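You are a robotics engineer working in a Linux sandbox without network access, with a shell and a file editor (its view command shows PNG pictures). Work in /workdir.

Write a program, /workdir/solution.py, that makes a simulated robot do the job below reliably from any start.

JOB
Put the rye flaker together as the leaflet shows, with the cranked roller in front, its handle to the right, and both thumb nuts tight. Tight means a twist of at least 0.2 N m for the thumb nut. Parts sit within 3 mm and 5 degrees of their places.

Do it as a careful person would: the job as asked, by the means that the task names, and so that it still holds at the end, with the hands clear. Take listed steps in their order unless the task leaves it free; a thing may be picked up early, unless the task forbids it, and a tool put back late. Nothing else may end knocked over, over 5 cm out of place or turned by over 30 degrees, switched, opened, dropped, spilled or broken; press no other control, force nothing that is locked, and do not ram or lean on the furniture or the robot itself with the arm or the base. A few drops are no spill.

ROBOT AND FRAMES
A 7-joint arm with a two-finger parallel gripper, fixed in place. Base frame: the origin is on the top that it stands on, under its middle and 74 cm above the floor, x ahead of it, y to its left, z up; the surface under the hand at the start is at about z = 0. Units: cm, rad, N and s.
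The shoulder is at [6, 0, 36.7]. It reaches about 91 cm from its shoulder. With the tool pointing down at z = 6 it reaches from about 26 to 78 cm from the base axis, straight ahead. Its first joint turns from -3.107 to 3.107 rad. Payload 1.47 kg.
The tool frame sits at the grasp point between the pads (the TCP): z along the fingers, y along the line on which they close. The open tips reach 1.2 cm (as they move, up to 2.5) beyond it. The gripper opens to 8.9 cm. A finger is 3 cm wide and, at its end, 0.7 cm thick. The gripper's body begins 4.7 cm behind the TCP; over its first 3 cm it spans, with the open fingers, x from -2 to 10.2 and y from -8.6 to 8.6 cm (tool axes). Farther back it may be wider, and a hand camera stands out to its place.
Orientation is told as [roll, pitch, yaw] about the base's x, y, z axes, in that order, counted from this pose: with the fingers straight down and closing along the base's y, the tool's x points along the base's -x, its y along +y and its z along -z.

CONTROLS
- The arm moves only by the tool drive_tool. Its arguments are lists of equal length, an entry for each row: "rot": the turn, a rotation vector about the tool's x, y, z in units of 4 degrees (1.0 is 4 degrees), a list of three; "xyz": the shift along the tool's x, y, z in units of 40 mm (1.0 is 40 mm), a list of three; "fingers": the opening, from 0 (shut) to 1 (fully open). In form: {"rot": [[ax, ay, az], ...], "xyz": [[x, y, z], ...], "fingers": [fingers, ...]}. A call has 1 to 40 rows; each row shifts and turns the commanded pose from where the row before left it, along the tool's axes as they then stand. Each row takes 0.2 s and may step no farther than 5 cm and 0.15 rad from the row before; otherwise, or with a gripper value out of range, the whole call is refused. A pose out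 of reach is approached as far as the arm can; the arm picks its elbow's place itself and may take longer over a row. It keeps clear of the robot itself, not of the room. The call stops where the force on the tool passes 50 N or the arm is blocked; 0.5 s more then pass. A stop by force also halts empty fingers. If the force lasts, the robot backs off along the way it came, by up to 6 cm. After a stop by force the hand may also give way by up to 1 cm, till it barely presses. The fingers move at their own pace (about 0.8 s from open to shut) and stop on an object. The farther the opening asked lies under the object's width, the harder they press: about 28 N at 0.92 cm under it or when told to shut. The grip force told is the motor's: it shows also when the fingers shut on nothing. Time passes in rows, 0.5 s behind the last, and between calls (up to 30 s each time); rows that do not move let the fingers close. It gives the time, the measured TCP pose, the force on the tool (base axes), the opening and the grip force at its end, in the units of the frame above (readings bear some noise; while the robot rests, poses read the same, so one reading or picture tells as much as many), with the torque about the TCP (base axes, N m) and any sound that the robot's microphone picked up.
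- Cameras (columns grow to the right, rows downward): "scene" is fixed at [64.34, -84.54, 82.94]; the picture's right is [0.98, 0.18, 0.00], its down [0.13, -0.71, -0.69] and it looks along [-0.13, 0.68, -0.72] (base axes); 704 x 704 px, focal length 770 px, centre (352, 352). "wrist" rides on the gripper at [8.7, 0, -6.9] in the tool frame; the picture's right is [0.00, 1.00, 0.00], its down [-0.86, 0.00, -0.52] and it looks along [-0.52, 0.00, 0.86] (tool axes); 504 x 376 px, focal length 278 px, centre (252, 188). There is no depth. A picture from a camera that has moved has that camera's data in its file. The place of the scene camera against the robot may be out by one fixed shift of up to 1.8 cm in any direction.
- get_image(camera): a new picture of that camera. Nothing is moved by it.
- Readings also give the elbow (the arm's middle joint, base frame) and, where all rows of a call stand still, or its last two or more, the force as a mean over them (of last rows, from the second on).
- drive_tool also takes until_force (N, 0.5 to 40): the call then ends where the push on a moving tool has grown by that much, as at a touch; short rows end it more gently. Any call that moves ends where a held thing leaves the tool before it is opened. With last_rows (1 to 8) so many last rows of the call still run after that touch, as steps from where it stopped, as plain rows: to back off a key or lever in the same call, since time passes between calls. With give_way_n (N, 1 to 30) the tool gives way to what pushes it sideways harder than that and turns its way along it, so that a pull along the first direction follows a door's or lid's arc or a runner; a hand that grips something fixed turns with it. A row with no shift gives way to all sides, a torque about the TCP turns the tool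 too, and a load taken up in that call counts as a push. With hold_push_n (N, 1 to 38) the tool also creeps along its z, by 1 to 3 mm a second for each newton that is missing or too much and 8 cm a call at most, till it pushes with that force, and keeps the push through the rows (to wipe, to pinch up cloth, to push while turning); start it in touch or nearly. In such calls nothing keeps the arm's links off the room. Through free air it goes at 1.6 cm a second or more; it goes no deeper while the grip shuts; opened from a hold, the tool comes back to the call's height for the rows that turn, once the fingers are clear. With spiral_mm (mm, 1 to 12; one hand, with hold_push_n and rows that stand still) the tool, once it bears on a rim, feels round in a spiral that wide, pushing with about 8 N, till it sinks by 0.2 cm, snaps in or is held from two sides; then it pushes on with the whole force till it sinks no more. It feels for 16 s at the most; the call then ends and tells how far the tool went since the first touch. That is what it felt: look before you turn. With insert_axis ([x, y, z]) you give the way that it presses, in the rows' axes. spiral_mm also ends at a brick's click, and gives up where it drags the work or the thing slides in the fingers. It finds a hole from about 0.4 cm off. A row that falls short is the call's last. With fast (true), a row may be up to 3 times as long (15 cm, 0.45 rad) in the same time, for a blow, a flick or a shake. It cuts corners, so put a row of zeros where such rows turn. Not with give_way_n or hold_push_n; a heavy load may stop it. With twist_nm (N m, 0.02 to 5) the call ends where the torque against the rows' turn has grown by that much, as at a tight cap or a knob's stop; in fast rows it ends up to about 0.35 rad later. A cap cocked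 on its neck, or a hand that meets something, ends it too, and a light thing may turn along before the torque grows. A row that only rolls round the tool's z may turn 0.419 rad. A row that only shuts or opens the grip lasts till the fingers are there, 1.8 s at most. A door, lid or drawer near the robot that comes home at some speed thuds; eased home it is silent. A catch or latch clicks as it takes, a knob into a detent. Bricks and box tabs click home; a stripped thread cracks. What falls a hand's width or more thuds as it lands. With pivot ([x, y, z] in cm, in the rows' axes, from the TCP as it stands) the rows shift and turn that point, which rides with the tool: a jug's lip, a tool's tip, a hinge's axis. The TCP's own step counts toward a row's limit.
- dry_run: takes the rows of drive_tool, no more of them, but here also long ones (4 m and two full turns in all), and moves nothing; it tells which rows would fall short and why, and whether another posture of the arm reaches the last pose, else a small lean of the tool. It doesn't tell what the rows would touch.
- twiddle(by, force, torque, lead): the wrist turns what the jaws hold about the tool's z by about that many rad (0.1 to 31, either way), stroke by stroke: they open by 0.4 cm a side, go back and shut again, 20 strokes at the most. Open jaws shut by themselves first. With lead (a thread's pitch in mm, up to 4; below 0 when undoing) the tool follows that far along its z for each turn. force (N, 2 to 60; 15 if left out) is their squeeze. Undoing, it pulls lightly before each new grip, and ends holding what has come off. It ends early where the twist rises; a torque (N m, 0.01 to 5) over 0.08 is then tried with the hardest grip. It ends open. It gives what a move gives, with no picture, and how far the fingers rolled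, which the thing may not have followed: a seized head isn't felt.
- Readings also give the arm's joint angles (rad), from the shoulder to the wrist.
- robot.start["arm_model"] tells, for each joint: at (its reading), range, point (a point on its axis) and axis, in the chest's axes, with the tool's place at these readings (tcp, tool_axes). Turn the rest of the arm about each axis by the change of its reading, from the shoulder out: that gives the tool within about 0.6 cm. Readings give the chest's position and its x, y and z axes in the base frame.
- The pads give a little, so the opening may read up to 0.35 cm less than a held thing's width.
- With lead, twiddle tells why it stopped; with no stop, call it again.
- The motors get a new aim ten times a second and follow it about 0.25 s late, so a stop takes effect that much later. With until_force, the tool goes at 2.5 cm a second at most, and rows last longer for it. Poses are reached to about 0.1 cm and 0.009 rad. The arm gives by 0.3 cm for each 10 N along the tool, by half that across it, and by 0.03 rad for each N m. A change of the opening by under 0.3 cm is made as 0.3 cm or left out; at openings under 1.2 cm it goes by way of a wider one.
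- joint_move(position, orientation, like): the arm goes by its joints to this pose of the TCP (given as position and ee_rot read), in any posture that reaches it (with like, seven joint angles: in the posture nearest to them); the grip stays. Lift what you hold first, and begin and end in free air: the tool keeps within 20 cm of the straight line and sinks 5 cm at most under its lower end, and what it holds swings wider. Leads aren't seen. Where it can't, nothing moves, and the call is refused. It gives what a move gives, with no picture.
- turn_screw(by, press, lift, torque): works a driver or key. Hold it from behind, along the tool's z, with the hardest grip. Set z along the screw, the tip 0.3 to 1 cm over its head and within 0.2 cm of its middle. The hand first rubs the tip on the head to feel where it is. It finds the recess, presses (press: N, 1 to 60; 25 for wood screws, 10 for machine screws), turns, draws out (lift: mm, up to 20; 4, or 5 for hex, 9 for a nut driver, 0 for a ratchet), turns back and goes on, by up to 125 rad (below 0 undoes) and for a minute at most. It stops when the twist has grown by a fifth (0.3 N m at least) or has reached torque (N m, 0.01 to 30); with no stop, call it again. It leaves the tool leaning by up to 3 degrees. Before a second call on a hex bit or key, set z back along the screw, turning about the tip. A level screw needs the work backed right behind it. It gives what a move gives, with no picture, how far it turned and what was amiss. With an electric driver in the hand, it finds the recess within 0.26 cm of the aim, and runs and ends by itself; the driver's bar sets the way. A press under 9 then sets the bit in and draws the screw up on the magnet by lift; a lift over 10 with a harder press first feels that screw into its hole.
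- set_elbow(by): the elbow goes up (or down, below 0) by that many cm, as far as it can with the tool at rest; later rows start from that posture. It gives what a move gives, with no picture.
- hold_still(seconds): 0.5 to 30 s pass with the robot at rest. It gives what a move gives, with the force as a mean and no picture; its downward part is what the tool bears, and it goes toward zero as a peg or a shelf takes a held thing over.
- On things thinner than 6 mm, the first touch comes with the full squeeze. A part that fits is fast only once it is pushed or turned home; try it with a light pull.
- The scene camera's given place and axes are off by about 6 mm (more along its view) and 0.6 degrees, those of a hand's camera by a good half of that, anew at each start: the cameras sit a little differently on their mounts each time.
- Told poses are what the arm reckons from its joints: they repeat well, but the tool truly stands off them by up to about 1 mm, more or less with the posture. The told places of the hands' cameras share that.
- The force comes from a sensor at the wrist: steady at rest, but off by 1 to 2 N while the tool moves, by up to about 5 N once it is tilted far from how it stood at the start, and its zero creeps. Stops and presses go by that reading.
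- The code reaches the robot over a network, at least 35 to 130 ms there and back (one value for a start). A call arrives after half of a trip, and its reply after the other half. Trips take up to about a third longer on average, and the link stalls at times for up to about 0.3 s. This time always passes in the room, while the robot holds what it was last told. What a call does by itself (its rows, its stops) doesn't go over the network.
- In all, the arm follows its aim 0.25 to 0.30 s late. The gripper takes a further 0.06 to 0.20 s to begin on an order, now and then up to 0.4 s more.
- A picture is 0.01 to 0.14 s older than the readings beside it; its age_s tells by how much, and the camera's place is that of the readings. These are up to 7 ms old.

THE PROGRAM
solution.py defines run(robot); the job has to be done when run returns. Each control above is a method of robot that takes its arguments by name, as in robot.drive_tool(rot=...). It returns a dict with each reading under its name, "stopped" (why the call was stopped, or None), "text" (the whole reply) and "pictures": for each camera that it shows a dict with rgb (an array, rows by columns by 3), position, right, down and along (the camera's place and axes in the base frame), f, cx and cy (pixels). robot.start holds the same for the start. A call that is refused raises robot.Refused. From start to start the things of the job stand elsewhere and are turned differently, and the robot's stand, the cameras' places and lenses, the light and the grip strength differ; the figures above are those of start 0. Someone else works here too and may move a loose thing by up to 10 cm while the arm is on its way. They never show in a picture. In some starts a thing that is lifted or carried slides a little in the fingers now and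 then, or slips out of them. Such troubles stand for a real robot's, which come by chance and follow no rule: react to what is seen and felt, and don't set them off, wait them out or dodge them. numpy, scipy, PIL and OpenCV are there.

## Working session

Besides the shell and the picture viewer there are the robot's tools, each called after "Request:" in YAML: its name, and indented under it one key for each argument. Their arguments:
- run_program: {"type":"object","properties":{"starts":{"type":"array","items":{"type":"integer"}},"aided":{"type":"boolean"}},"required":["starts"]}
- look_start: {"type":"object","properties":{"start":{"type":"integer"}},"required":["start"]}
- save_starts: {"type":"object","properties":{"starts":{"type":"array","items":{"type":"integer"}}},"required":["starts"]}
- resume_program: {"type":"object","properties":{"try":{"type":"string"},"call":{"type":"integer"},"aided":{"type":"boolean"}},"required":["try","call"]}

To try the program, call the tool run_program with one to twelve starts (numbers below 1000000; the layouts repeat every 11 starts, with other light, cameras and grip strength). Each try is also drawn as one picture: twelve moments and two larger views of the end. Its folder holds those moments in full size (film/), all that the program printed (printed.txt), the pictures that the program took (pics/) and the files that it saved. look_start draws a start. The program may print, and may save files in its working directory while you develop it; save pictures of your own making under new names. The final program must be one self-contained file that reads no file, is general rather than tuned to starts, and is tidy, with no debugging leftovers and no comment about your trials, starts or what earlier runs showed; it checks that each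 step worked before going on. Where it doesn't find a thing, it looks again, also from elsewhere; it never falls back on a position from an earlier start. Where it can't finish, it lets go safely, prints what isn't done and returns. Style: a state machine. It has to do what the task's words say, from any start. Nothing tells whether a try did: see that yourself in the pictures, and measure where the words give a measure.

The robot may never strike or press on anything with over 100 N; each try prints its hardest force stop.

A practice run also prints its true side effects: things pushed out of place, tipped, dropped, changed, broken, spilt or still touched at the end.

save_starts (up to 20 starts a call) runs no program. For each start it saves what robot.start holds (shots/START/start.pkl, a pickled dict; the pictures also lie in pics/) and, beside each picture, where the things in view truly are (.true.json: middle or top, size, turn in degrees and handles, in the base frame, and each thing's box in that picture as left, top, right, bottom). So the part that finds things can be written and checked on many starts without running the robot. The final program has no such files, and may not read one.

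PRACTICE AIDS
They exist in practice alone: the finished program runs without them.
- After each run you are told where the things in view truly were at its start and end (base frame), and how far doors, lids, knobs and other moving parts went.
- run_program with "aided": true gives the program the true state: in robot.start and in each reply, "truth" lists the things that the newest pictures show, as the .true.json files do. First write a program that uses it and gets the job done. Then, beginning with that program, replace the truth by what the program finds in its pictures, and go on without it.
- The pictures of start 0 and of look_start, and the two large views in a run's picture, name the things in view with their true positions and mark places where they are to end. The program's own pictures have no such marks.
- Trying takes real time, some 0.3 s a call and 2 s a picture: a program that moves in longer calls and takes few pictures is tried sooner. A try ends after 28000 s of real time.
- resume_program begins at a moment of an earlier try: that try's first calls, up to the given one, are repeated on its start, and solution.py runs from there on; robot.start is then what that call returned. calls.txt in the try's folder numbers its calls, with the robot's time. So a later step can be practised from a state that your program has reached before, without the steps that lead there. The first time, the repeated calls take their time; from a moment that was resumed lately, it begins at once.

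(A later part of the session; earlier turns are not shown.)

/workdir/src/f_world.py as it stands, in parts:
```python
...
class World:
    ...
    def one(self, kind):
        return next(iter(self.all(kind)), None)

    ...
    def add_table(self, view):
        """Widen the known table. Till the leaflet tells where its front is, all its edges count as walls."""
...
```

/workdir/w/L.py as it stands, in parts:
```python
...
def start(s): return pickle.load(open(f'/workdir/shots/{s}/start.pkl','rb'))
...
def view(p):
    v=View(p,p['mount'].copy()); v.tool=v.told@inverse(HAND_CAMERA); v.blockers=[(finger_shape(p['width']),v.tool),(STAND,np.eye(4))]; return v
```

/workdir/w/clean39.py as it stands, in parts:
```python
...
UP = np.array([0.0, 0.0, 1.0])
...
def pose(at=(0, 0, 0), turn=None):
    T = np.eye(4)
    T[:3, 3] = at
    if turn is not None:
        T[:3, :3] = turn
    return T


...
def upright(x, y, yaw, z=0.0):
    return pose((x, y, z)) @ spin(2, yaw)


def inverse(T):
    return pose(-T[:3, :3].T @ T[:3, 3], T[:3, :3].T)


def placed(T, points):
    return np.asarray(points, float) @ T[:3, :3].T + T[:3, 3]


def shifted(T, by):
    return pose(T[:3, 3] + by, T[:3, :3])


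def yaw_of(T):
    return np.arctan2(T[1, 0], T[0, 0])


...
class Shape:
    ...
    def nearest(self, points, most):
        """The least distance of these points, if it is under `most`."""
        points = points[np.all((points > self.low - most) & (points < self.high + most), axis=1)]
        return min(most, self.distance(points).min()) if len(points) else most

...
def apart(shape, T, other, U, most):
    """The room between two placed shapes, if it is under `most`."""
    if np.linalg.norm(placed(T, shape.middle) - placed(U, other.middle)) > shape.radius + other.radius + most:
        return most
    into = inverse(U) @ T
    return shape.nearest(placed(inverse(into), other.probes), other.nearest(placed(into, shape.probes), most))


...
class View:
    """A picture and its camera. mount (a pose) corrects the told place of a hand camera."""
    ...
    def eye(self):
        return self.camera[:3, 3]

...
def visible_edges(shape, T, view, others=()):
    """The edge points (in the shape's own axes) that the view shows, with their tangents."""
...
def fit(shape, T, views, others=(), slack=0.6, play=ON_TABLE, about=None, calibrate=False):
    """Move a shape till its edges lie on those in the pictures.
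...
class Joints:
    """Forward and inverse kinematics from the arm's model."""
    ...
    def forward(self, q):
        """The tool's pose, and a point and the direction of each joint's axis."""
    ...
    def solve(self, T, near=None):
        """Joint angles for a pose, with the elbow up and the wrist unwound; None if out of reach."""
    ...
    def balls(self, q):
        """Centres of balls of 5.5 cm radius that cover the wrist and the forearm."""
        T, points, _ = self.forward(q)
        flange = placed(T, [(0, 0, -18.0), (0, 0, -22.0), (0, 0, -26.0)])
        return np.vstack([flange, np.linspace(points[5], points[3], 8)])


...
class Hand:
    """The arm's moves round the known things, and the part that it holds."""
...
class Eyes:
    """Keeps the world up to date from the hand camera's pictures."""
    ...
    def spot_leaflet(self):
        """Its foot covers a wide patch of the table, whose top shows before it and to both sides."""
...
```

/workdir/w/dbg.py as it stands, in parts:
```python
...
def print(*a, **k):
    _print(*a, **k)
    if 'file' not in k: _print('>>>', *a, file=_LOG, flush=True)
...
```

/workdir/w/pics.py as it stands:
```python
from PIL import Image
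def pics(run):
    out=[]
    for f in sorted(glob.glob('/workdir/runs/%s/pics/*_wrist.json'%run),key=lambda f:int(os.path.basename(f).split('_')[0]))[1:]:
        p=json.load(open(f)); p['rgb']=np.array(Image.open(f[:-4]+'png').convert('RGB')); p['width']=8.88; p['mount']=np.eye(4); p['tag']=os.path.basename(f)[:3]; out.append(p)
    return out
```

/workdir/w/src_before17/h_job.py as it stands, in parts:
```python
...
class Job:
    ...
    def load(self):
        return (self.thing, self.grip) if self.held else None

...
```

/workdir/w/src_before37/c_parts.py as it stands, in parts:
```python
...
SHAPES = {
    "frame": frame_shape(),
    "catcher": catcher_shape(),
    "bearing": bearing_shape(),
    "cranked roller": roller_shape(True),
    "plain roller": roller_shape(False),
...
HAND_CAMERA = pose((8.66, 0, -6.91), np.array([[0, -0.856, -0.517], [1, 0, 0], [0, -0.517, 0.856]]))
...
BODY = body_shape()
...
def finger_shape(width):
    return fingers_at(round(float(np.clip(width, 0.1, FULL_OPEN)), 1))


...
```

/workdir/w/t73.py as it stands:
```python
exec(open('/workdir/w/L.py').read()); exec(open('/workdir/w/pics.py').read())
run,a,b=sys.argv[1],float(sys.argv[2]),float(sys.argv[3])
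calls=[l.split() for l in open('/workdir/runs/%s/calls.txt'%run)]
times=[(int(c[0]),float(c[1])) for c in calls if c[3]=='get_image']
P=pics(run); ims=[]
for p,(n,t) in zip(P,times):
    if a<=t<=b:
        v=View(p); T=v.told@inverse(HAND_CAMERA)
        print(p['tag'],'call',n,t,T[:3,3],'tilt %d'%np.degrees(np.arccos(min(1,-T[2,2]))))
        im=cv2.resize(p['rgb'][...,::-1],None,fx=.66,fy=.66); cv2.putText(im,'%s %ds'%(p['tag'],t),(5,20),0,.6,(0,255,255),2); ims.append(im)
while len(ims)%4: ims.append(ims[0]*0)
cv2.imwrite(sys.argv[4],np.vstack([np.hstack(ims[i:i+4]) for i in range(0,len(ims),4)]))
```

View /workdir/w/a.png

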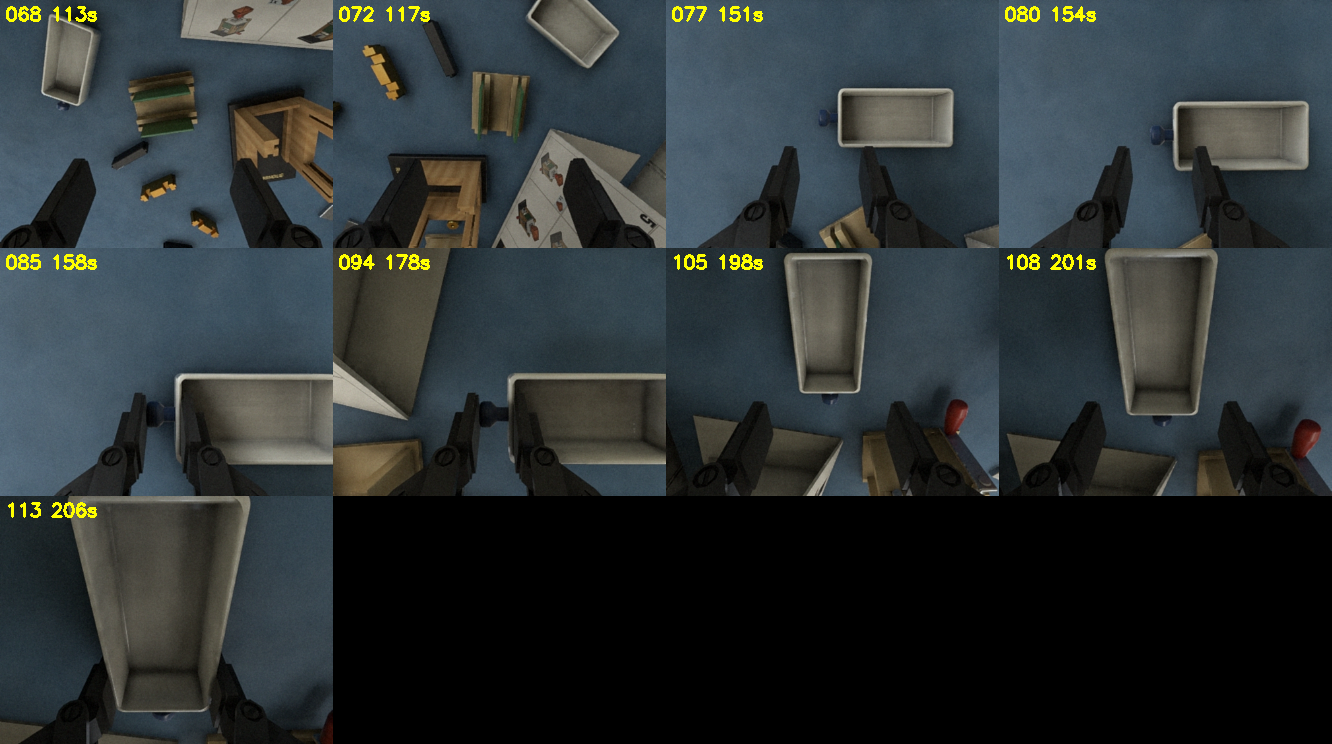

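View /workdir/w/b.png

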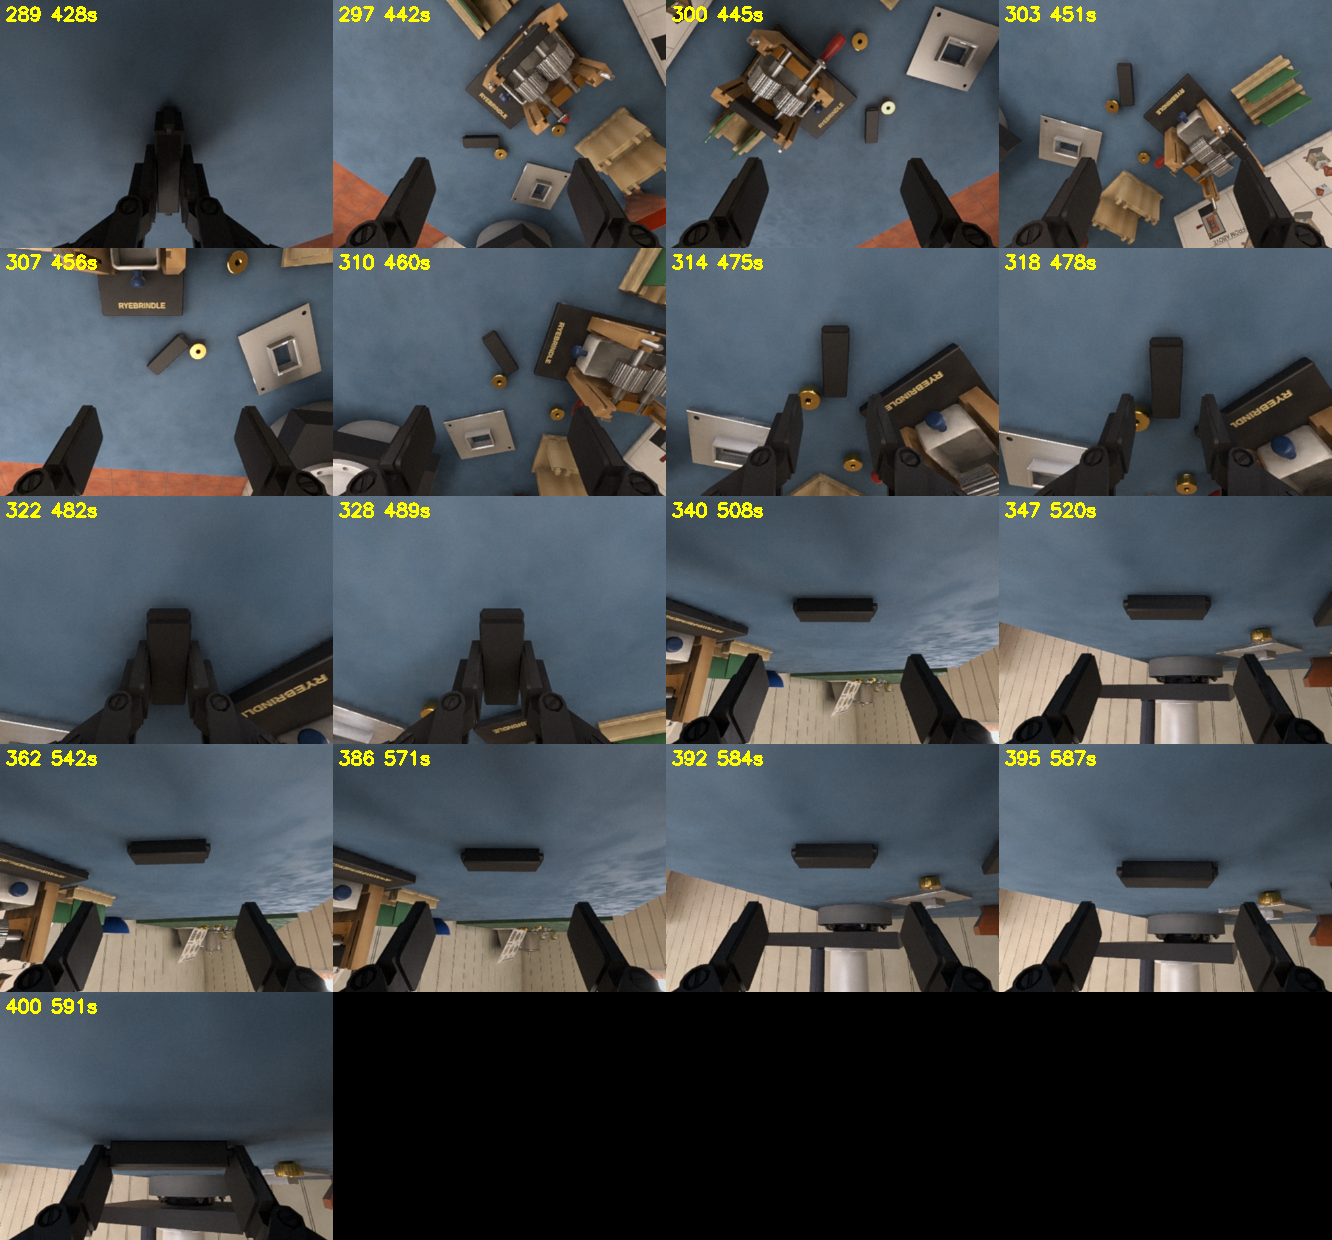

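```bash
cd /workdir && sed -n 293,358p runs/039_start72/calls.txt | awk '{printf "%s:%s:%s%s ", $1,$2,substr($4,1,5),$5}'; echo; python3 w/t73.py 039_start74 207 290 w/a.png
```

```text
293:489.9:get_i 294:491.6:drive 295:493.9:drive 296:494.9:drive 297:495.7:drive 298:497.7:drive 299:500.3:drive 300:501.7:drive 301:504.2:joint 302:506.7:drive 303:508.0:drive 304:508.1:get_i 305:510.5:drive 306:511.9:drive 307:513.5:drive 308:517.0:joint 309:519.2:drive 310:520.5:drive 311:520.5:get_i 312:523.9:drive 313:525.6:drive 314:527.8:drive 315:532.0:joint 316:532.9:drive 317:534.1:drive 318:534.9:drive 319:535.7:drive 320:537.3:drive 321:539.4:drive 322:540.8:joint 323:541.9:drive 324:542.7:drive 325:542.8:get_i 326:544.0:drive 327:544.9:drive 328:545.7:drive 329:547.9:drive 330:549.4:drive 331:550.2:drive 332:552.6:drive 333:554.0:drive 334:556.1:drive 335:557.5:drive 336:559.6:drive 337:561.0:drive 338:562.4:drive 339:563.6:drive 340:564.8:set_e 341:567.2:drive 342:569.1:joint 343:571.5:drive 344:571.5:get_i 345:574.0:drive 346:575.8:drive 347:578.3:drive 348:582.5:joint 349:584.0:drive 350:584.0:get_i 351:586.0:drive 352:587.2:drive 353:587.3:get_i 354:589.5:drive 355:590.8:drive 356:591.8:drive 357:591.9:get_i 358:593.2:drive 
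123 call 102 222.2 [ 42.47 -22.64  26.37] tilt 5
126 call 105 225.8 [ 36.51 -23.92  26.35] tilt 5
130 call 108 231.3 [ 41.   -16.71  26.35] tilt 5
133 call 111 241.9 [ 39.35 -23.69  22.35] tilt 5
137 call 114 245.9 [ 41.32 -20.71  22.31] tilt 5
142 call 118 266.0 [ 38.19 -17.42  10.3 ] tilt 9
145 call 121 268.4 [ 38.47 -17.73   7.24] tilt 10
149 call 125 273.2 [ 38.74 -18.41   3.19] tilt 9
156 call 131 281.5 [ 38.85 -20.39  17.56] tilt 0
158 call 133 285.8 [ 38.93 -20.36   6.38] tilt 0
```

View /workdir/w/a.png

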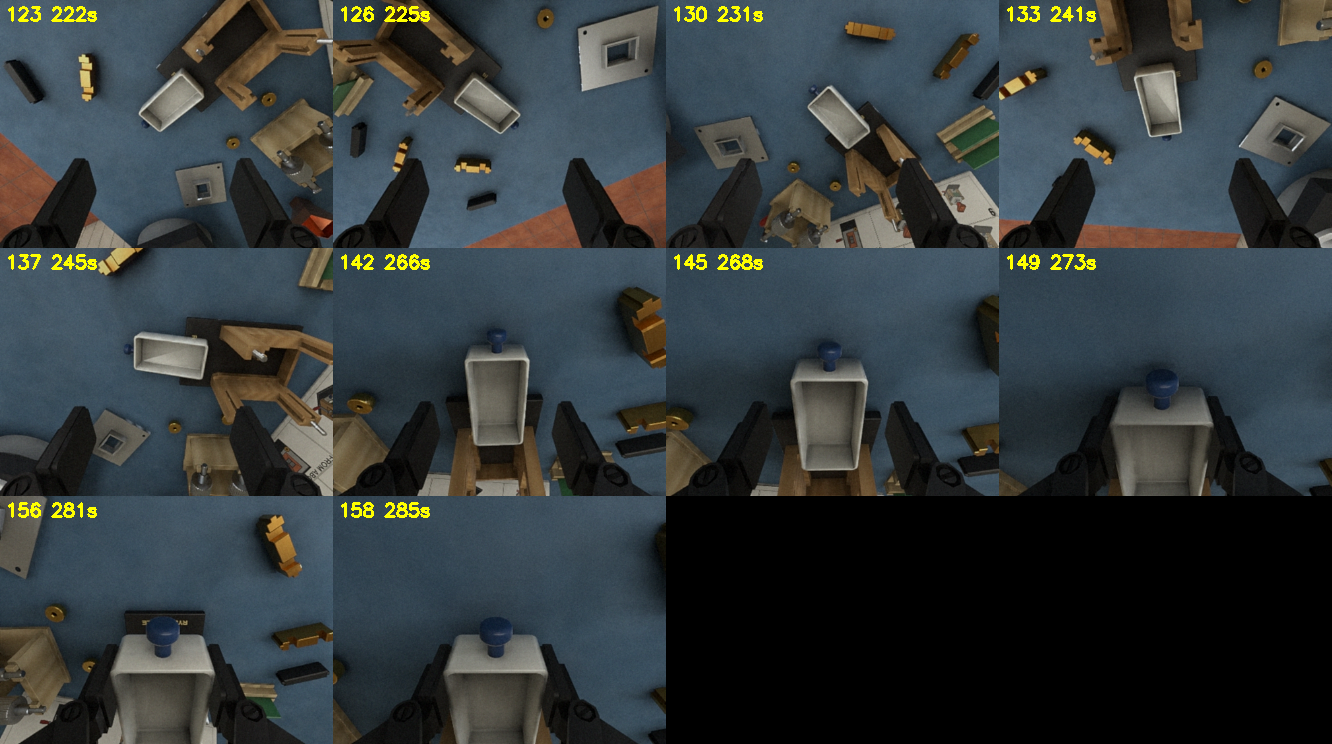

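```bash
cd /workdir && cat > w/t74.py <<'E'
exec(open('/workdir/w/L.py').read()); exec(open('/workdir/w/pics.py').read())
run='039_start74'
J=Joints(pickle.load(open('/workdir/runs/038_start63/start.pkl','rb')))
L=upright(37.6,-59.3,np.radians(178))@pose((0,-9.65,0)); S=SHAPES['leaflet']
print(S.low,S.high)
for p in pics(run):
    v=View(p); T=v.told@inverse(HAND_CAMERA); q=J.solve(T)
    r=[apart(BODY,T,S,L,9.),apart(finger_shape(7.6),T,S,L,9.),S.nearest(placed(inverse(L),J.balls(q)),20)-5.5 if q is not None else 99]
    if min(r)<4.5: print(p['tag'],T[:3,3],'tilt %d'%np.degrees(np.arccos(min(1,-T[2,2]))),np.array(r))
    if p['tag']=='094':
        for dz in (-5,-2.5,0,2,5):
            U=shifted(T,dz*UP); q=J.solve(U); print('  ',dz,np.array([apart(BODY,U,S,L,9.),apart(finger_shape(3),U,S,L,9.),S.nearest(placed(inverse(L),J.balls(q)),20)-5.5]))
E
python3 w/t74.py; grep -n "def leaflet_shape" -A10 src/c_parts.py
```

```text
[-21.   0.   0.] [21.  19.3 26.5]
094 [  8.13 -52.13   9.07] tilt 30 [ 5.13  2.82 11.27]
   -5 [3.14 3.01 8.79]
   -2.5 [ 3.97  3.68 10.03]
   0 [ 5.13  4.28 11.27]
   2 [ 5.94  4.69 12.26]
   5 [ 6.25  5.06 13.74]
415 [ 61.41 -43.09   6.94] tilt 0 [ 5.32  3.33 13.25]
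461 [  4.02 -49.04   9.88] tilt 0 [7.41 4.48 7.78]
464 [  3.9  -49.02   6.8 ] tilt 0 [7.42 4.2  7.52]
468 [  3.9  -49.06   2.76] tilt 0 [7.23 4.23 7.65]
79:def leaflet_shape():
80-    """A leaning sheet on a foot; the origin is the middle of its lower edge and it faces -y.
81-
82-    Only its lower edges count: they show against the table, the upper ones against a pale wall.
83-    """
84-    side = [(0, 0), (19.3, 0), (15.1, 26.5)]
85-    corners = [(s * 21.0, y, z) for s in SIDES for y, z in side]
86-    rim = np.array([(-21.0, 5.7, 10.0), (-21.0, 0, 0), (21.0, 0, 0), (21.0, 5.7, 10.0)])
87-    return Shape([Solid(corners, zip(rim, rim[1:]))], step=0.5)
88-
89-
```

```bash
cd /workdir && cat w/t64.py | head -30; cat > w/t75.py <<'E'
exec(open('/workdir/w/L.py').read()); exec(open('/workdir/w/pics.py').read())
TRUE={0:(71.3,7.7,-45),1:(42.1,-51.2,180),2:(68.8,-17.9,-135),3:(60.9,30,-90),4:(71.1,-14.3,-133),5:(34.4,-60.2,-178),6:(38.7,-61.1,180),7:(50.3,-59.5,179),8:(37.6,-59.3,178),9:(82.8,1.9,-46),10:(60.7,-11.2,-135)}
for s in range(55,66):
    run='038_start%d'%s; sh=load(run+'/')
    p=next(p for p in sh if p['state']=='reach'); T=dict(p['things'])['leaflet']
    x,y,a=TRUE[s%11]; L=upright(x,y,np.radians(a))@pose((0,-9.65,0)); D=inverse(L)@T
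    print(s,D[:2,3],round(np.degrees(yaw_of(D)),1))
E
python3 w/t75.py
```

```text
exec(open('/workdir/w/L.py').read()); exec(open('/workdir/w/pics.py').read())
import multiprocessing as mp
_f=Eyes.fit_leaflet
def f(self,s):
    r=_f(self,s); self.sc=getattr(self,'sc',[])+[r[1]]; return r
Eyes.fit_leaflet=f
def one(run):
    if run=='032_start48': P=pics(run)[:10]; st=start(48); C=[]
    else:
        sh=load(run+'/'); st=pickle.load(open('/workdir/runs/%s/start.pkl'%run,'rb'))
        P=list(itertools.takewhile(lambda p:p['state']=='survey',sh)); C=[p for p in sh if p['state']=='calibrate']
    class R: start=st
    H=Hand(R); E=Eyes(H); W=H.world; W.add_table(View(st['pictures']['scene']))
    for p in P: v=view(p); v.mount=H.mount; E.views.append(v); W.add_table(v)
    t=time.time(); E.spot_leaflet(); t=time.time()-t; T=W.one('leaflet').T
    if C: H.mount[:]=sh[-1]['mount']; E.views+=[view(p) for p in C]
    U=E.fit_leaflet([T])[0]
    return '%-14s %s %4d -> %s %4d %s %.1fs'%(run,T[:2,3],np.degrees(yaw_of(T)),U[:2,3],np.degrees(yaw_of(U)),np.array(E.sc),t)
runs=['032_start48']+[os.path.basename(os.path.dirname(f)) for f in sorted(glob.glob('runs/02[2-7]*/shots.pkl')+glob.glob('runs/03*/shots.pkl'))]
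with mp.Pool(2) as p:
    R=p.map(one,runs)
for r in sorted(R,key=lambda r:int(r.split()[0].split('start')[1])%11): print(r)
55 [-0.11 -0.12] 0.1
56 [-0.22 -0.26] -0.1
57 [-0.31 -0.12] -0.2
58 [ 0.34 -0.05] -0.2
59 [ 0.31 -0.25] -0.3
60 [-0.37  0.01] 0.7
61 [-0.12 -0.07] 0.7
62 [-0.06 -0.14] -0.3
63 [ 0.57 -0.01] -0.2
64 [-0.27 -0.22] -0.5
65 [ 0.47 -0.01] -0.1
```

```bash
cd /workdir && cat > w/t76.py <<'E'
exec(open('/workdir/w/L.py').read()); exec(open('/workdir/w/pics.py').read())
run='039_start74'; st=pickle.load(open('/workdir/runs/038_start63/start.pkl','rb'))
sc=json.load(open('/workdir/runs/%s/pics/000_scene.json'%run)); sc['rgb']=np.array(Image.open('/workdir/runs/%s/pics/000_scene.png'%run).convert('RGB'))
class R: start=st
H=Hand(R); E=Eyes(H); W=H.world; W.add_table(View(sc))
P=pics(run); L=upright(37.6,-59.3,np.radians(178))@pose((0,-9.65,0))
early=[p for p in P if int(p['tag'])<=72]
print([p['tag'] for p in early])
for p in early[:-6]: v=view(p); E.views.append(v); W.add_table(v)
E.spot_leaflet(); T=W.one('leaflet').T; D=inverse(L)@T; print('scan',D[:2,3],np.degrees(yaw_of(D)))
# where is the leaflet in later pictures?
S=SHAPES['leaflet']
for p in P:
    v=view(p); n=len(visible_edges(S,L,v)[0]); eye=v.eye
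    if n>25 and abs(eye[0]-17)<22 and eye[1]<-35:
        U,s=fit(S,L,[v.silhouette],slack=1.0); D=inverse(L)@U
        print(p['tag'],n,'%.2f'%s,eye,placed(U,(21,0,0))[:2]-placed(L,(21,0,0))[:2])
E
python3 w/t76.py; sed -n 69,102p runs/039_start74/calls.txt | awk '{printf "%s:%s:%s%s ", $1,$2,substr($4,1,5),$5}'
```

```text
['008', '012', '016', '019', '024', '030', '033', '037', '040', '044', '049', '053', '057', '060', '064', '068', '072']
scan [-0.26 -0.51] 0.09798307532537313
030 68 0.70 [  7.78 -56.58  45.27] [-0.71  0.43]
033 130 0.98 [ 34.45 -59.28  46.21] [0.35 0.53]
053 49 1.00 [ 33.61 -35.15  26.97] [ 0.36 -0.35]
094 30 0.39 [  8.94 -56.07  19.39] [3.32 0.29]
105 47 0.66 [ -2.76 -55.19  16.74] [ 1.95 -0.36]
108 28 0.64 [ -2.66 -55.23  13.78] [ 1.33 -0.22]
251 42 0.67 [ 35.67 -36.64  18.32] [-0.   -0.09]
254 26 0.66 [ 36.26 -36.48  15.26] [-0.   -0.05]
301 53 0.99 [ 22.51 -51.68  25.21] [ 0.29 -0.02]
304 53 1.00 [ 22.54 -51.53  22.16] [ 0.27 -0.07]
308 49 0.99 [ 22.59 -51.51  18.22] [ 0.27 -0.06]
421 68 1.00 [ 35.68 -42.63  28.73] [ 0.72 -0.56]
423 65 1.00 [ 35.63 -42.46  26.01] [ 0.71 -0.56]
429 64 1.00 [ 35.63 -42.52  26.41] [ 0.73 -0.58]
461 30 0.68 [  0.97 -57.16  16.78] [0.71 0.08]
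521 62 1.00 [ 33.65 -47.73  25.04] [ 0.88 -0.39]
523 61 0.99 [ 33.64 -47.57  24.61] [ 0.9 -0.4]
585 68 1.00 [ 38.91 -44.95  38.44] [ 0.82 -0.28]
69:158.9:get_i 70:160.3:drive 71:168.6:drive 72:170.2:joint 73:172.7:joint 74:176.7:drive 75:177.9:drive 76:178.0:get_i 77:180.2:drive 78:182.4:drive 79:183.6:drive 80:184.4:drive 81:186.4:drive 82:192.4:drive 83:193.5:drive 84:197.3:joint 85:198.5:drive 86:198.6:get_i 87:200.0:drive 88:201.3:drive 89:201.4:get_i 90:203.9:drive 91:205.1:drive 92:206.2:drive 93:206.2:get_i 94:207.8:drive 95:211.2:drive 96:213.1:joint 97:214.5:drive 98:215.5:drive 99:219.2:drive 100:220.4:drive 101:222.1:joint 102:222.2:get_i 
```

```bash
cd /workdir && ls runs/039_start74/film; python3 - <<'E'
import cv2,glob,numpy as np
fs=sorted(glob.glob('/workdir/runs/039_start74/film/*.png'))
ims=[cv2.imread(f,0) for f in fs]; print(ims[0].shape)
h,w=ims[0].shape; k=w/200
for (x0,y0,x1,y1) in ((170,55,190,80),(160,90,178,108)):
    x0,y0,x1,y1=(int(v*k) for v in (x0,y0,x1,y1))
    t=ims[0][y0:y1,x0:x1]; out=[]
    for f,im in zip(fs,ims):
        if im.shape!=ims[0].shape: continue
        r=cv2.matchTemplate(im[y0-8:y1+8,x0-8:x1+8],t,cv2.TM_CCOEFF_NORMED); _,m,_,l=cv2.minMaxLoc(r); out.append('%s:(%d,%d)%.2f'%(f.split('/')[-1][:-4],l[0]-8,l[1]-8,m))
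    print(' '.join(out))
E
```

```text
00_0s.png
01_22s.png
02_74s.png
03_117s.png
04_178s.png
05_231s.png
06_328s.png
07_405s.png
08_498s.png
09_614s.png
10_962s.png
11_1113s.png
(400, 640)
00_0s:(-8,-8)1.00 01_22s:(-8,-8)1.00 02_74s:(-8,-8)1.00 03_117s:(-8,-8)1.00 04_178s:(-8,-8)1.00 05_231s:(-8,-8)1.00 06_328s:(-8,-8)1.00 07_405s:(-8,-8)1.00 08_498s:(-8,-8)1.00 09_614s:(-8,-8)1.00 10_962s:(-8,-8)1.00 11_1113s:(-8,-8)1.00
00_0s:(0,0)1.00 01_22s:(0,-8)0.94 02_74s:(0,0)1.00 03_117s:(0,-1)1.00 04_178s:(0,-8)0.92 05_231s:(0,3)1.00 06_328s:(0,0)1.00 07_405s:(0,-8)1.00 08_498s:(0,-5)1.00 09_614s:(0,-6)1.00 10_962s:(0,-6)1.00 11_1113s:(0,-3)1.00
```

```bash
cd /workdir && python3 - <<'E'
import cv2,glob,numpy as np
fs=sorted(glob.glob('/workdir/runs/039_start74/film/*.png'))
ims=[cv2.imread(f,0) for f in fs]
for (x0,y0,x1,y1) in ((140,45,165,62),(170,55,186,75)):
    x0,y0,x1,y1=120+2*x0,2*y0,120+2*x1,2*y1
    t=ims[0][y0:y1,x0:x1]; out=[]
    for f,im in zip(fs,ims):
        r=cv2.matchTemplate(im[y0-6:y1+6,x0-6:x1+6],t,cv2.TM_CCOEFF_NORMED); _,m,_,l=cv2.minMaxLoc(r); out.append('%s:(%d,%d)%.2f'%(f.split('_')[-1][:-4],l[0]-6,l[1]-6,m))
    print(' '.join(out))
E
```

```text
0s:(0,0)1.00 22s:(0,0)0.97 74s:(0,0)0.25 117s:(0,0)0.93 178s:(0,0)0.97 231s:(0,-1)0.95 328s:(0,-1)0.95 405s:(0,-1)0.95 498s:(0,-1)0.95 614s:(0,-1)0.95 962s:(0,-1)0.95 1113s:(0,-1)0.96
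0s:(0,0)1.00 22s:(0,0)0.99 74s:(6,5)0.59 117s:(0,0)0.97 178s:(0,0)0.98 231s:(0,-1)0.97 328s:(0,-1)0.97 405s:(0,-1)0.97 498s:(0,-1)0.97 614s:(0,-1)0.97 962s:(0,-1)0.97 1113s:(0,-1)0.96
```

```bash
cd /workdir && cat > solution.py <<'E'
import numpy as np
def run(robot):
    s = robot.start
    print(s["position"], s["ee_rot"], np.round(s["joint angles"], 2).tolist(), s["ft_force"], s["width"], s.get("stopped"))
    robot.get_image(camera="wrist")
E
echo ok
```

```text
ok
```

Request:
resume_program:
  try: "039_start74"
  call: 95

```text
start 74: the program ran to its end; ended at 211 s after 1 calls; force stops 0; side effects: gk flaker tin is still touched; picture: runs/040_start74/film.png
truly, at the start (base frame, cm): flaker frame middle [42.3, -33.3, 6.9], turned -165.0 degrees; enamel catcher middle [75.0, -45.5, 1.7], turned 161.0 degrees; bronze bearing middle [50.7, -12.0, 1.5], turned -128.0 degrees; black keeper middle [67.0, -30.2, 1.3], turned 125.0 degrees; green panel middle [60.4, -37.7, 3.3], turned -169.0 degrees; bronze bearing middle [61.6, -22.8, 1.5], turned -59.0 degrees; black keeper middle [56.0, -1.6, 1.3], turned 78.0 degrees; green panel middle [61.4, -43.1, 3.3], turned -169.0 degrees; cranked roller middle [15.2, -36.7, 5.4], turned -164.0 degrees; plain roller middle [20.2, -43.3, 7.8], turned -164.0 degrees; top plate middle [16.4, -17.3, 1.1], turned -108.0 degrees; copper hopper middle [-2.3, -36.4, 3.6], turned -50.0 degrees; thumb nut middle [24.5, -28.5, 0.8], turned 173.0 degrees; thumb nut middle [30.0, -37.9, 0.8], turned -158.0 degrees; panel holder middle [60.9, -40.4, 1.1], turned -169.0 degrees
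truly, at the end (base frame, cm): flaker frame middle [42.3, -33.3, 6.9], turned -165.0 degrees; enamel catcher middle [3.1, -54.0, 16.0], turned 102.0 degrees; black keeper middle [67.0, -30.2, 1.3], turned 125.0 degrees; bronze bearing middle [61.6, -22.8, 1.5], turned -59.0 degrees; black keeper middle [56.0, -1.6, 1.3], turned 78.0 degrees; cranked roller middle [15.2, -36.7, 5.4], turned -164.0 degrees; plain roller middle [20.2, -43.3, 7.8], turned -164.0 degrees; top plate middle [16.4, -17.3, 1.1], turned -108.0 degrees; copper hopper middle [-2.3, -36.4, 3.6], turned -50.0 degrees; thumb nut middle [24.5, -28.5, 0.8], turned 173.0 degrees; thumb nut middle [30.0, -37.9, 0.8], turned -158.0 degrees; roller rest middle [19.1, -39.5, 4.0], turned -164.0 degrees; leaflet middle [37.9, -59.5, 13.3], turned 178.0 degrees
[5.83, -53.4, 17.08] [0.002, -0.002, 0.209] [-1.52, 0.42, -0.05, 1.97, 0.04, 0.76, 1.33] [0.1, 0.6, -1.2] 5.6 None
```

Request:
resume_program:
  try: "039_start74"
  call: 96

```text
start 74: the program ran to its end; ended at 213 s after 1 calls; force stops 0; side effects: gk flaker tin is still touched; picture: runs/041_start74/film.png
truly, at the start (base frame, cm): flaker frame middle [42.3, -33.3, 6.9], turned -165.0 degrees; enamel catcher middle [75.0, -45.5, 1.7], turned 161.0 degrees; bronze bearing middle [50.7, -12.0, 1.5], turned -128.0 degrees; black keeper middle [67.0, -30.2, 1.3], turned 125.0 degrees; green panel middle [60.4, -37.7, 3.3], turned -169.0 degrees; bronze bearing middle [61.6, -22.8, 1.5], turned -59.0 degrees; black keeper middle [56.0, -1.6, 1.3], turned 78.0 degrees; green panel middle [61.4, -43.1, 3.3], turned -169.0 degrees; cranked roller middle [15.2, -36.7, 5.4], turned -164.0 degrees; plain roller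 middle [20.2, -43.3, 7.8], turned -164.0 degrees; top plate middle [16.4, -17.3, 1.1], turned -108.0 degrees; copper hopper middle [-2.3, -36.4, 3.6], turned -50.0 degrees; thumb nut middle [24.5, -28.5, 0.8], turned 173.0 degrees; thumb nut middle [30.0, -37.9, 0.8], turned -158.0 degrees; panel holder middle [60.9, -40.4, 1.1], turned -169.0 degrees
truly, at the end (base frame, cm): flaker frame middle [42.3, -33.3, 6.9], turned -165.0 degrees; enamel catcher middle [39.7, -23.0, 21.5], turned -165.0 degrees; bronze bearing middle [50.7, -12.0, 1.5], turned -128.0 degrees; bronze bearing middle [61.6, -22.8, 1.5], turned -59.0 degrees; black keeper middle [56.0, -1.6, 1.3], turned 78.0 degrees; cranked roller middle [15.2, -36.7, 5.4], turned -164.0 degrees; plain roller middle [20.2, -43.3, 7.8], turned -164.0 degrees; top plate middle [16.4, -17.3, 1.1], turned -108.0 degrees; copper hopper middle [-2.3, -36.4, 3.6], turned -50.0 degrees; thumb nut middle [24.5, -28.5, 0.8], turned 173.0 degrees; thumb nut middle [30.0, -37.9, 0.8], turned -158.0 degrees; roller rest middle [19.1, -39.5, 4.0], turned -164.0 degrees; leaflet middle [37.9, -59.5, 13.3], turned 178.0 degrees
[38.92, -20.22, 22.63] [0.0, -0.005, 1.826] [-0.56, -0.12, 0.0, 2.49, 0.01, 0.78, 0.76] [0.0, 0.6, -1.3] 5.6 None
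```

Request:
resume_program:
  try: "039_start74"
  call: 83

```text
start 74: the program ran to its end; ended at 194 s after 1 calls; force stops 0; side effects: none; picture: runs/042_start74/film.png
truly, at the start (base frame, cm): flaker frame middle [42.3, -33.3, 6.9], turned -165.0 degrees; enamel catcher middle [75.0, -45.5, 1.7], turned 161.0 degrees; bronze bearing middle [50.7, -12.0, 1.5], turned -128.0 degrees; black keeper middle [67.0, -30.2, 1.3], turned 125.0 degrees; green panel middle [60.4, -37.7, 3.3], turned -169.0 degrees; bronze bearing middle [61.6, -22.8, 1.5], turned -59.0 degrees; black keeper middle [56.0, -1.6, 1.3], turned 78.0 degrees; green panel middle [61.4, -43.1, 3.3], turned -169.0 degrees; cranked roller middle [15.2, -36.7, 5.4], turned -164.0 degrees; plain roller middle [20.2, -43.3, 7.8], turned -164.0 degrees; top plate middle [16.4, -17.3, 1.1], turned -108.0 degrees; copper hopper middle [-2.3, -36.4, 3.6], turned -50.0 degrees; thumb nut middle [24.5, -28.5, 0.8], turned 173.0 degrees; thumb nut middle [30.0, -37.9, 0.8], turned -158.0 degrees; panel holder middle [60.9, -40.4, 1.1], turned -169.0 degrees
truly, at the end (base frame, cm): flaker frame middle [42.3, -33.3, 6.9], turned -165.0 degrees; enamel catcher middle [3.1, -54.0, 1.7], turned 102.0 degrees; bronze bearing middle [50.7, -12.0, 1.5], turned -128.0 degrees; black keeper middle [67.0, -30.2, 1.3], turned 125.0 degrees; green panel middle [60.4, -37.7, 3.3], turned -169.0 degrees; bronze bearing middle [61.6, -22.8, 1.5], turned -59.0 degrees; black keeper middle [56.0, -1.6, 1.3], turned 78.0 degrees; green panel middle [61.4, -43.1, 3.3], turned -169.0 degrees; cranked roller middle [15.2, -36.7, 5.4], turned -164.0 degrees; plain roller middle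 [20.2, -43.3, 7.8], turned -164.0 degrees; top plate middle [16.4, -17.3, 1.1], turned -108.0 degrees; copper hopper middle [-2.3, -36.4, 3.6], turned -50.0 degrees; roller rest middle [19.1, -39.5, 4.0], turned -164.0 degrees; leaflet middle [37.6, -59.3, 13.3], turned 178.0 degrees
[8.18, -51.96, 13.01] [-0.001, 0.529, 1.775] [-2.1, 0.54, 0.75, 2.32, 1.12, -0.3, -1.34] [-0.1, 0.6, 1.3] 7.64 None
```

Request:
resume_program:
  try: "039_start74"
  call: 84

```text
start 74: the program ran to its end; ended at 197 s after 1 calls; force stops 0; side effects: none; picture: runs/043_start74/film.png
truly, at the start (base frame, cm): flaker frame middle [42.3, -33.3, 6.9], turned -165.0 degrees; enamel catcher middle [75.0, -45.5, 1.7], turned 161.0 degrees; bronze bearing middle [50.7, -12.0, 1.5], turned -128.0 degrees; black keeper middle [67.0, -30.2, 1.3], turned 125.0 degrees; green panel middle [60.4, -37.7, 3.3], turned -169.0 degrees; bronze bearing middle [61.6, -22.8, 1.5], turned -59.0 degrees; black keeper middle [56.0, -1.6, 1.3], turned 78.0 degrees; green panel middle [61.4, -43.1, 3.3], turned -169.0 degrees; cranked roller middle [15.2, -36.7, 5.4], turned -164.0 degrees; plain roller middle [20.2, -43.3, 7.8], turned -164.0 degrees; top plate middle [16.4, -17.3, 1.1], turned -108.0 degrees; copper hopper middle [-2.3, -36.4, 3.6], turned -50.0 degrees; thumb nut middle [24.5, -28.5, 0.8], turned 173.0 degrees; thumb nut middle [30.0, -37.9, 0.8], turned -158.0 degrees; panel holder middle [60.9, -40.4, 1.1], turned -169.0 degrees
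truly, at the end (base frame, cm): flaker frame middle [42.3, -33.3, 6.9], turned -165.0 degrees; enamel catcher middle [3.1, -54.0, 1.7], turned 102.0 degrees; black keeper middle [67.0, -30.2, 1.3], turned 125.0 degrees; green panel middle [60.4, -37.7, 3.3], turned -169.0 degrees; bronze bearing middle [61.6, -22.8, 1.5], turned -59.0 degrees; black keeper middle [56.0, -1.6, 1.3], turned 78.0 degrees; cranked roller middle [15.2, -36.7, 5.4], turned -164.0 degrees; plain roller middle [20.2, -43.3, 7.8], turned -164.0 degrees; top plate middle [16.4, -17.3, 1.1], turned -108.0 degrees; copper hopper middle [-2.3, -36.4, 3.6], turned -50.0 degrees; thumb nut middle [24.5, -28.5, 0.8], turned 173.0 degrees; thumb nut middle [30.0, -37.9, 0.8], turned -158.0 degrees; roller rest middle [19.1, -39.5, 4.0], turned -164.0 degrees; leaflet middle [37.9, -59.5, 13.3], turned 178.0 degrees
[5.74, -53.45, 13.9] [-0.001, 0.0, 0.201] [-1.52, 0.48, -0.06, 1.98, 0.04, 0.68, 1.34] [0.1, 0.3, -0.1] 7.68 None
```

```bash
cd /workdir && cp w/clean39.py solution.py && cat > w/t77.py <<'E'
exec(open('/workdir/w/L.py').read())
J=Joints(pickle.load(open('/workdir/runs/038_start63/start.pkl','rb')))
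L=upright(37.6,-59.3,np.radians(178))@pose((0,-9.65,0)); S=SHAPES['leaflet']
a=np.array([-2.1, 0.54, 0.75, 2.32, 1.12, -0.3, -1.34]); b=np.array([-1.52, 0.48, -0.06, 1.98, 0.04, 0.68, 1.34])
for s in np.linspace(0,1,11):
    q=a+s*(b-a); T=J.forward(q)[0]
    print('%.1f'%s,T[:3,3],'cam',placed(T,(10.9,0,-8.7)),np.array([apart(BODY,T,S,L,9.),apart(finger_shape(7.6),T,S,L,9.),S.nearest(placed(inverse(L),J.balls(q)),20)-5.5]))
print(placed(L,S.corners))
E
python3 w/t77.py; ls runs/043_start74/film; grep -n "def apart" -B2 -A22 src/b_geom.py
```

```text
0.0 [  8.46 -51.75  12.76] cam [  9.46 -56.75  25.74] [ 5.95  3.2  13.37]
0.1 [  9.61 -53.39  12.82] cam [  8.35 -58.71  25.65] [ 5.49  2.18 11.83]
0.2 [ 10.62 -54.6   12.87] cam [  7.29 -60.29  25.16] [ 4.28  1.04 10.48]
0.3 [ 11.42 -55.41  12.89] cam [  6.26 -61.47  24.34] [3.16 0.33 9.32]
0.4 [ 11.93 -55.84  12.86] cam [  5.2  -62.17  23.31] [ 2.41 -0.19  8.34]
0.5 [ 12.06 -55.93  12.81] cam [  4.02 -62.34  22.23] [ 2.34 -0.34  7.55]
0.6 [ 11.77 -55.74  12.75] cam [  2.65 -61.96  21.28] [2.45 0.14 6.93]
0.7 [ 10.99 -55.34  12.76] cam [  1.01 -61.03  20.67] [2.49 0.35 6.48]
0.8 [  9.7  -54.78  12.9 ] cam [ -0.88 -59.59  20.61] [3.14 1.94 6.2 ]
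0.9 [  7.9  -54.13  13.27] cam [ -2.95 -57.73  21.25] [4.92 4.53 6.07]
1.0 [  5.62 -53.44  13.96] cam [ -5.05 -55.55  22.69] [6.41 7.19 6.1 ]
[[ 58.92 -50.39   0.  ]
 [ 58.25 -69.68   0.  ]
 [ 58.4  -65.48  26.5 ]
 [ 16.95 -48.92   0.  ]
 [ 16.28 -68.21   0.  ]
 [ 16.42 -64.01  26.5 ]]
00_192s.png
01_192s.png
02_192s.png
03_192s.png
04_192s.png
05_192s.png
06_197s.png
07_197s.png
08_197s.png
09_197s.png
10_197s.png
11_197s.png
189-
190-
191:def apart(shape, T, other, U, most):
192-    """The room between two placed shapes, if it is under `most`."""
193-    if np.linalg.norm(placed(T, shape.middle) - placed(U, other.middle)) > shape.radius + other.radius + most:
194-        return most
195-    into = inverse(U) @ T
196-    return shape.nearest(placed(inverse(into), other.probes), other.nearest(placed(into, shape.probes), most))
```

```bash
cd /workdir && md5sum solution.py w/clean39.py && cat src/[a-z]_*.py | md5sum && wc -l src/*.py && ls w | head -150
```

```text
bdeb54ebb26d5e71de6ff5d06a87abb4  solution.py
bdeb54ebb26d5e71de6ff5d06a87abb4  w/clean39.py
bdeb54ebb26d5e71de6ff5d06a87abb4  -
    21 src/a_head.py
   196 src/b_geom.py
   279 src/c_parts.py
   497 src/d_vision.py
   207 src/e_arm.py
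   133 src/f_world.py
   463 src/g_plan.py
   173 src/h_hand.py
   216 src/i_eyes.py
   334 src/j_job.py
  2519 total
L.py
a.png
b.png
ba0.py
c.png
case0.pkl
case1.pkl
case10.pkl
case11.pkl
case12.pkl
case13.pkl
case14.pkl
case15.pkl
case16.pkl
case17.pkl
case2.pkl
case3.pkl
case4.pkl
case5.pkl
case7.pkl
case8.pkl
case9.pkl
clean39.py
crops.py
d1.py
d1.txt
d2.py
d2.txt
d3.py
d4.py
dbg.py
dims.py
drop.py
dropall.py
drops.py
e1.py
e10.py
e11.py
e12.py
e2.py
e3.py
e4.py
e5.py
e6.py
e7.py
e8.py
e9.py
ed.py
exp_swing.py
force.py
fuzz1.txt
fz.py
kinds.py
lg.sh
m004.pkl
mkresume.py
mont.py
o1
o1.txt
o10.txt
o2
o2.txt
o7.txt
o8.txt
o9.txt
pickonly.py
pics.py
r1.txt
r2.txt
resume.py
show.py
src_before17
src_before19
src_before24
src_before29
src_before30
src_before32
src_before37
src_fuzz1
stuck_031_start0.pkl
stuck_031_start2.pkl
stuck_031_start5.pkl
stuck_031_start7.pkl
t1.py
t10.py
t11.py
t12.py
t13.py
t14.py
t15.py
t16.py
t17.py
t18.py
t19.py
t2.py
t20.py
t21.py
t22.py
t23.py
t24.py
t25.py
t26.py
t27.py
t28.py
t29.py
t3.py
t30.py
t31.py
t32.py
t33.py
t34.py
t35.py
t36.py
t37.py
t38.py
t4.py
t40.py
t41.py
t42.py
t43.py
t44.py
t45.py
t46.py
t47.py
t5.py
t50.py
t51.py
t52.py
t53.py
t54.py
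t55.py
t56.py
t57.py
t58.py
t59.py
t6.py
t60.py
t61.py
t62.py
t63.py
t64.py
t65.py
t66.py
t67.py
t68.py
t69.py
t7.py
t70.py
t71.py
t72.py
```

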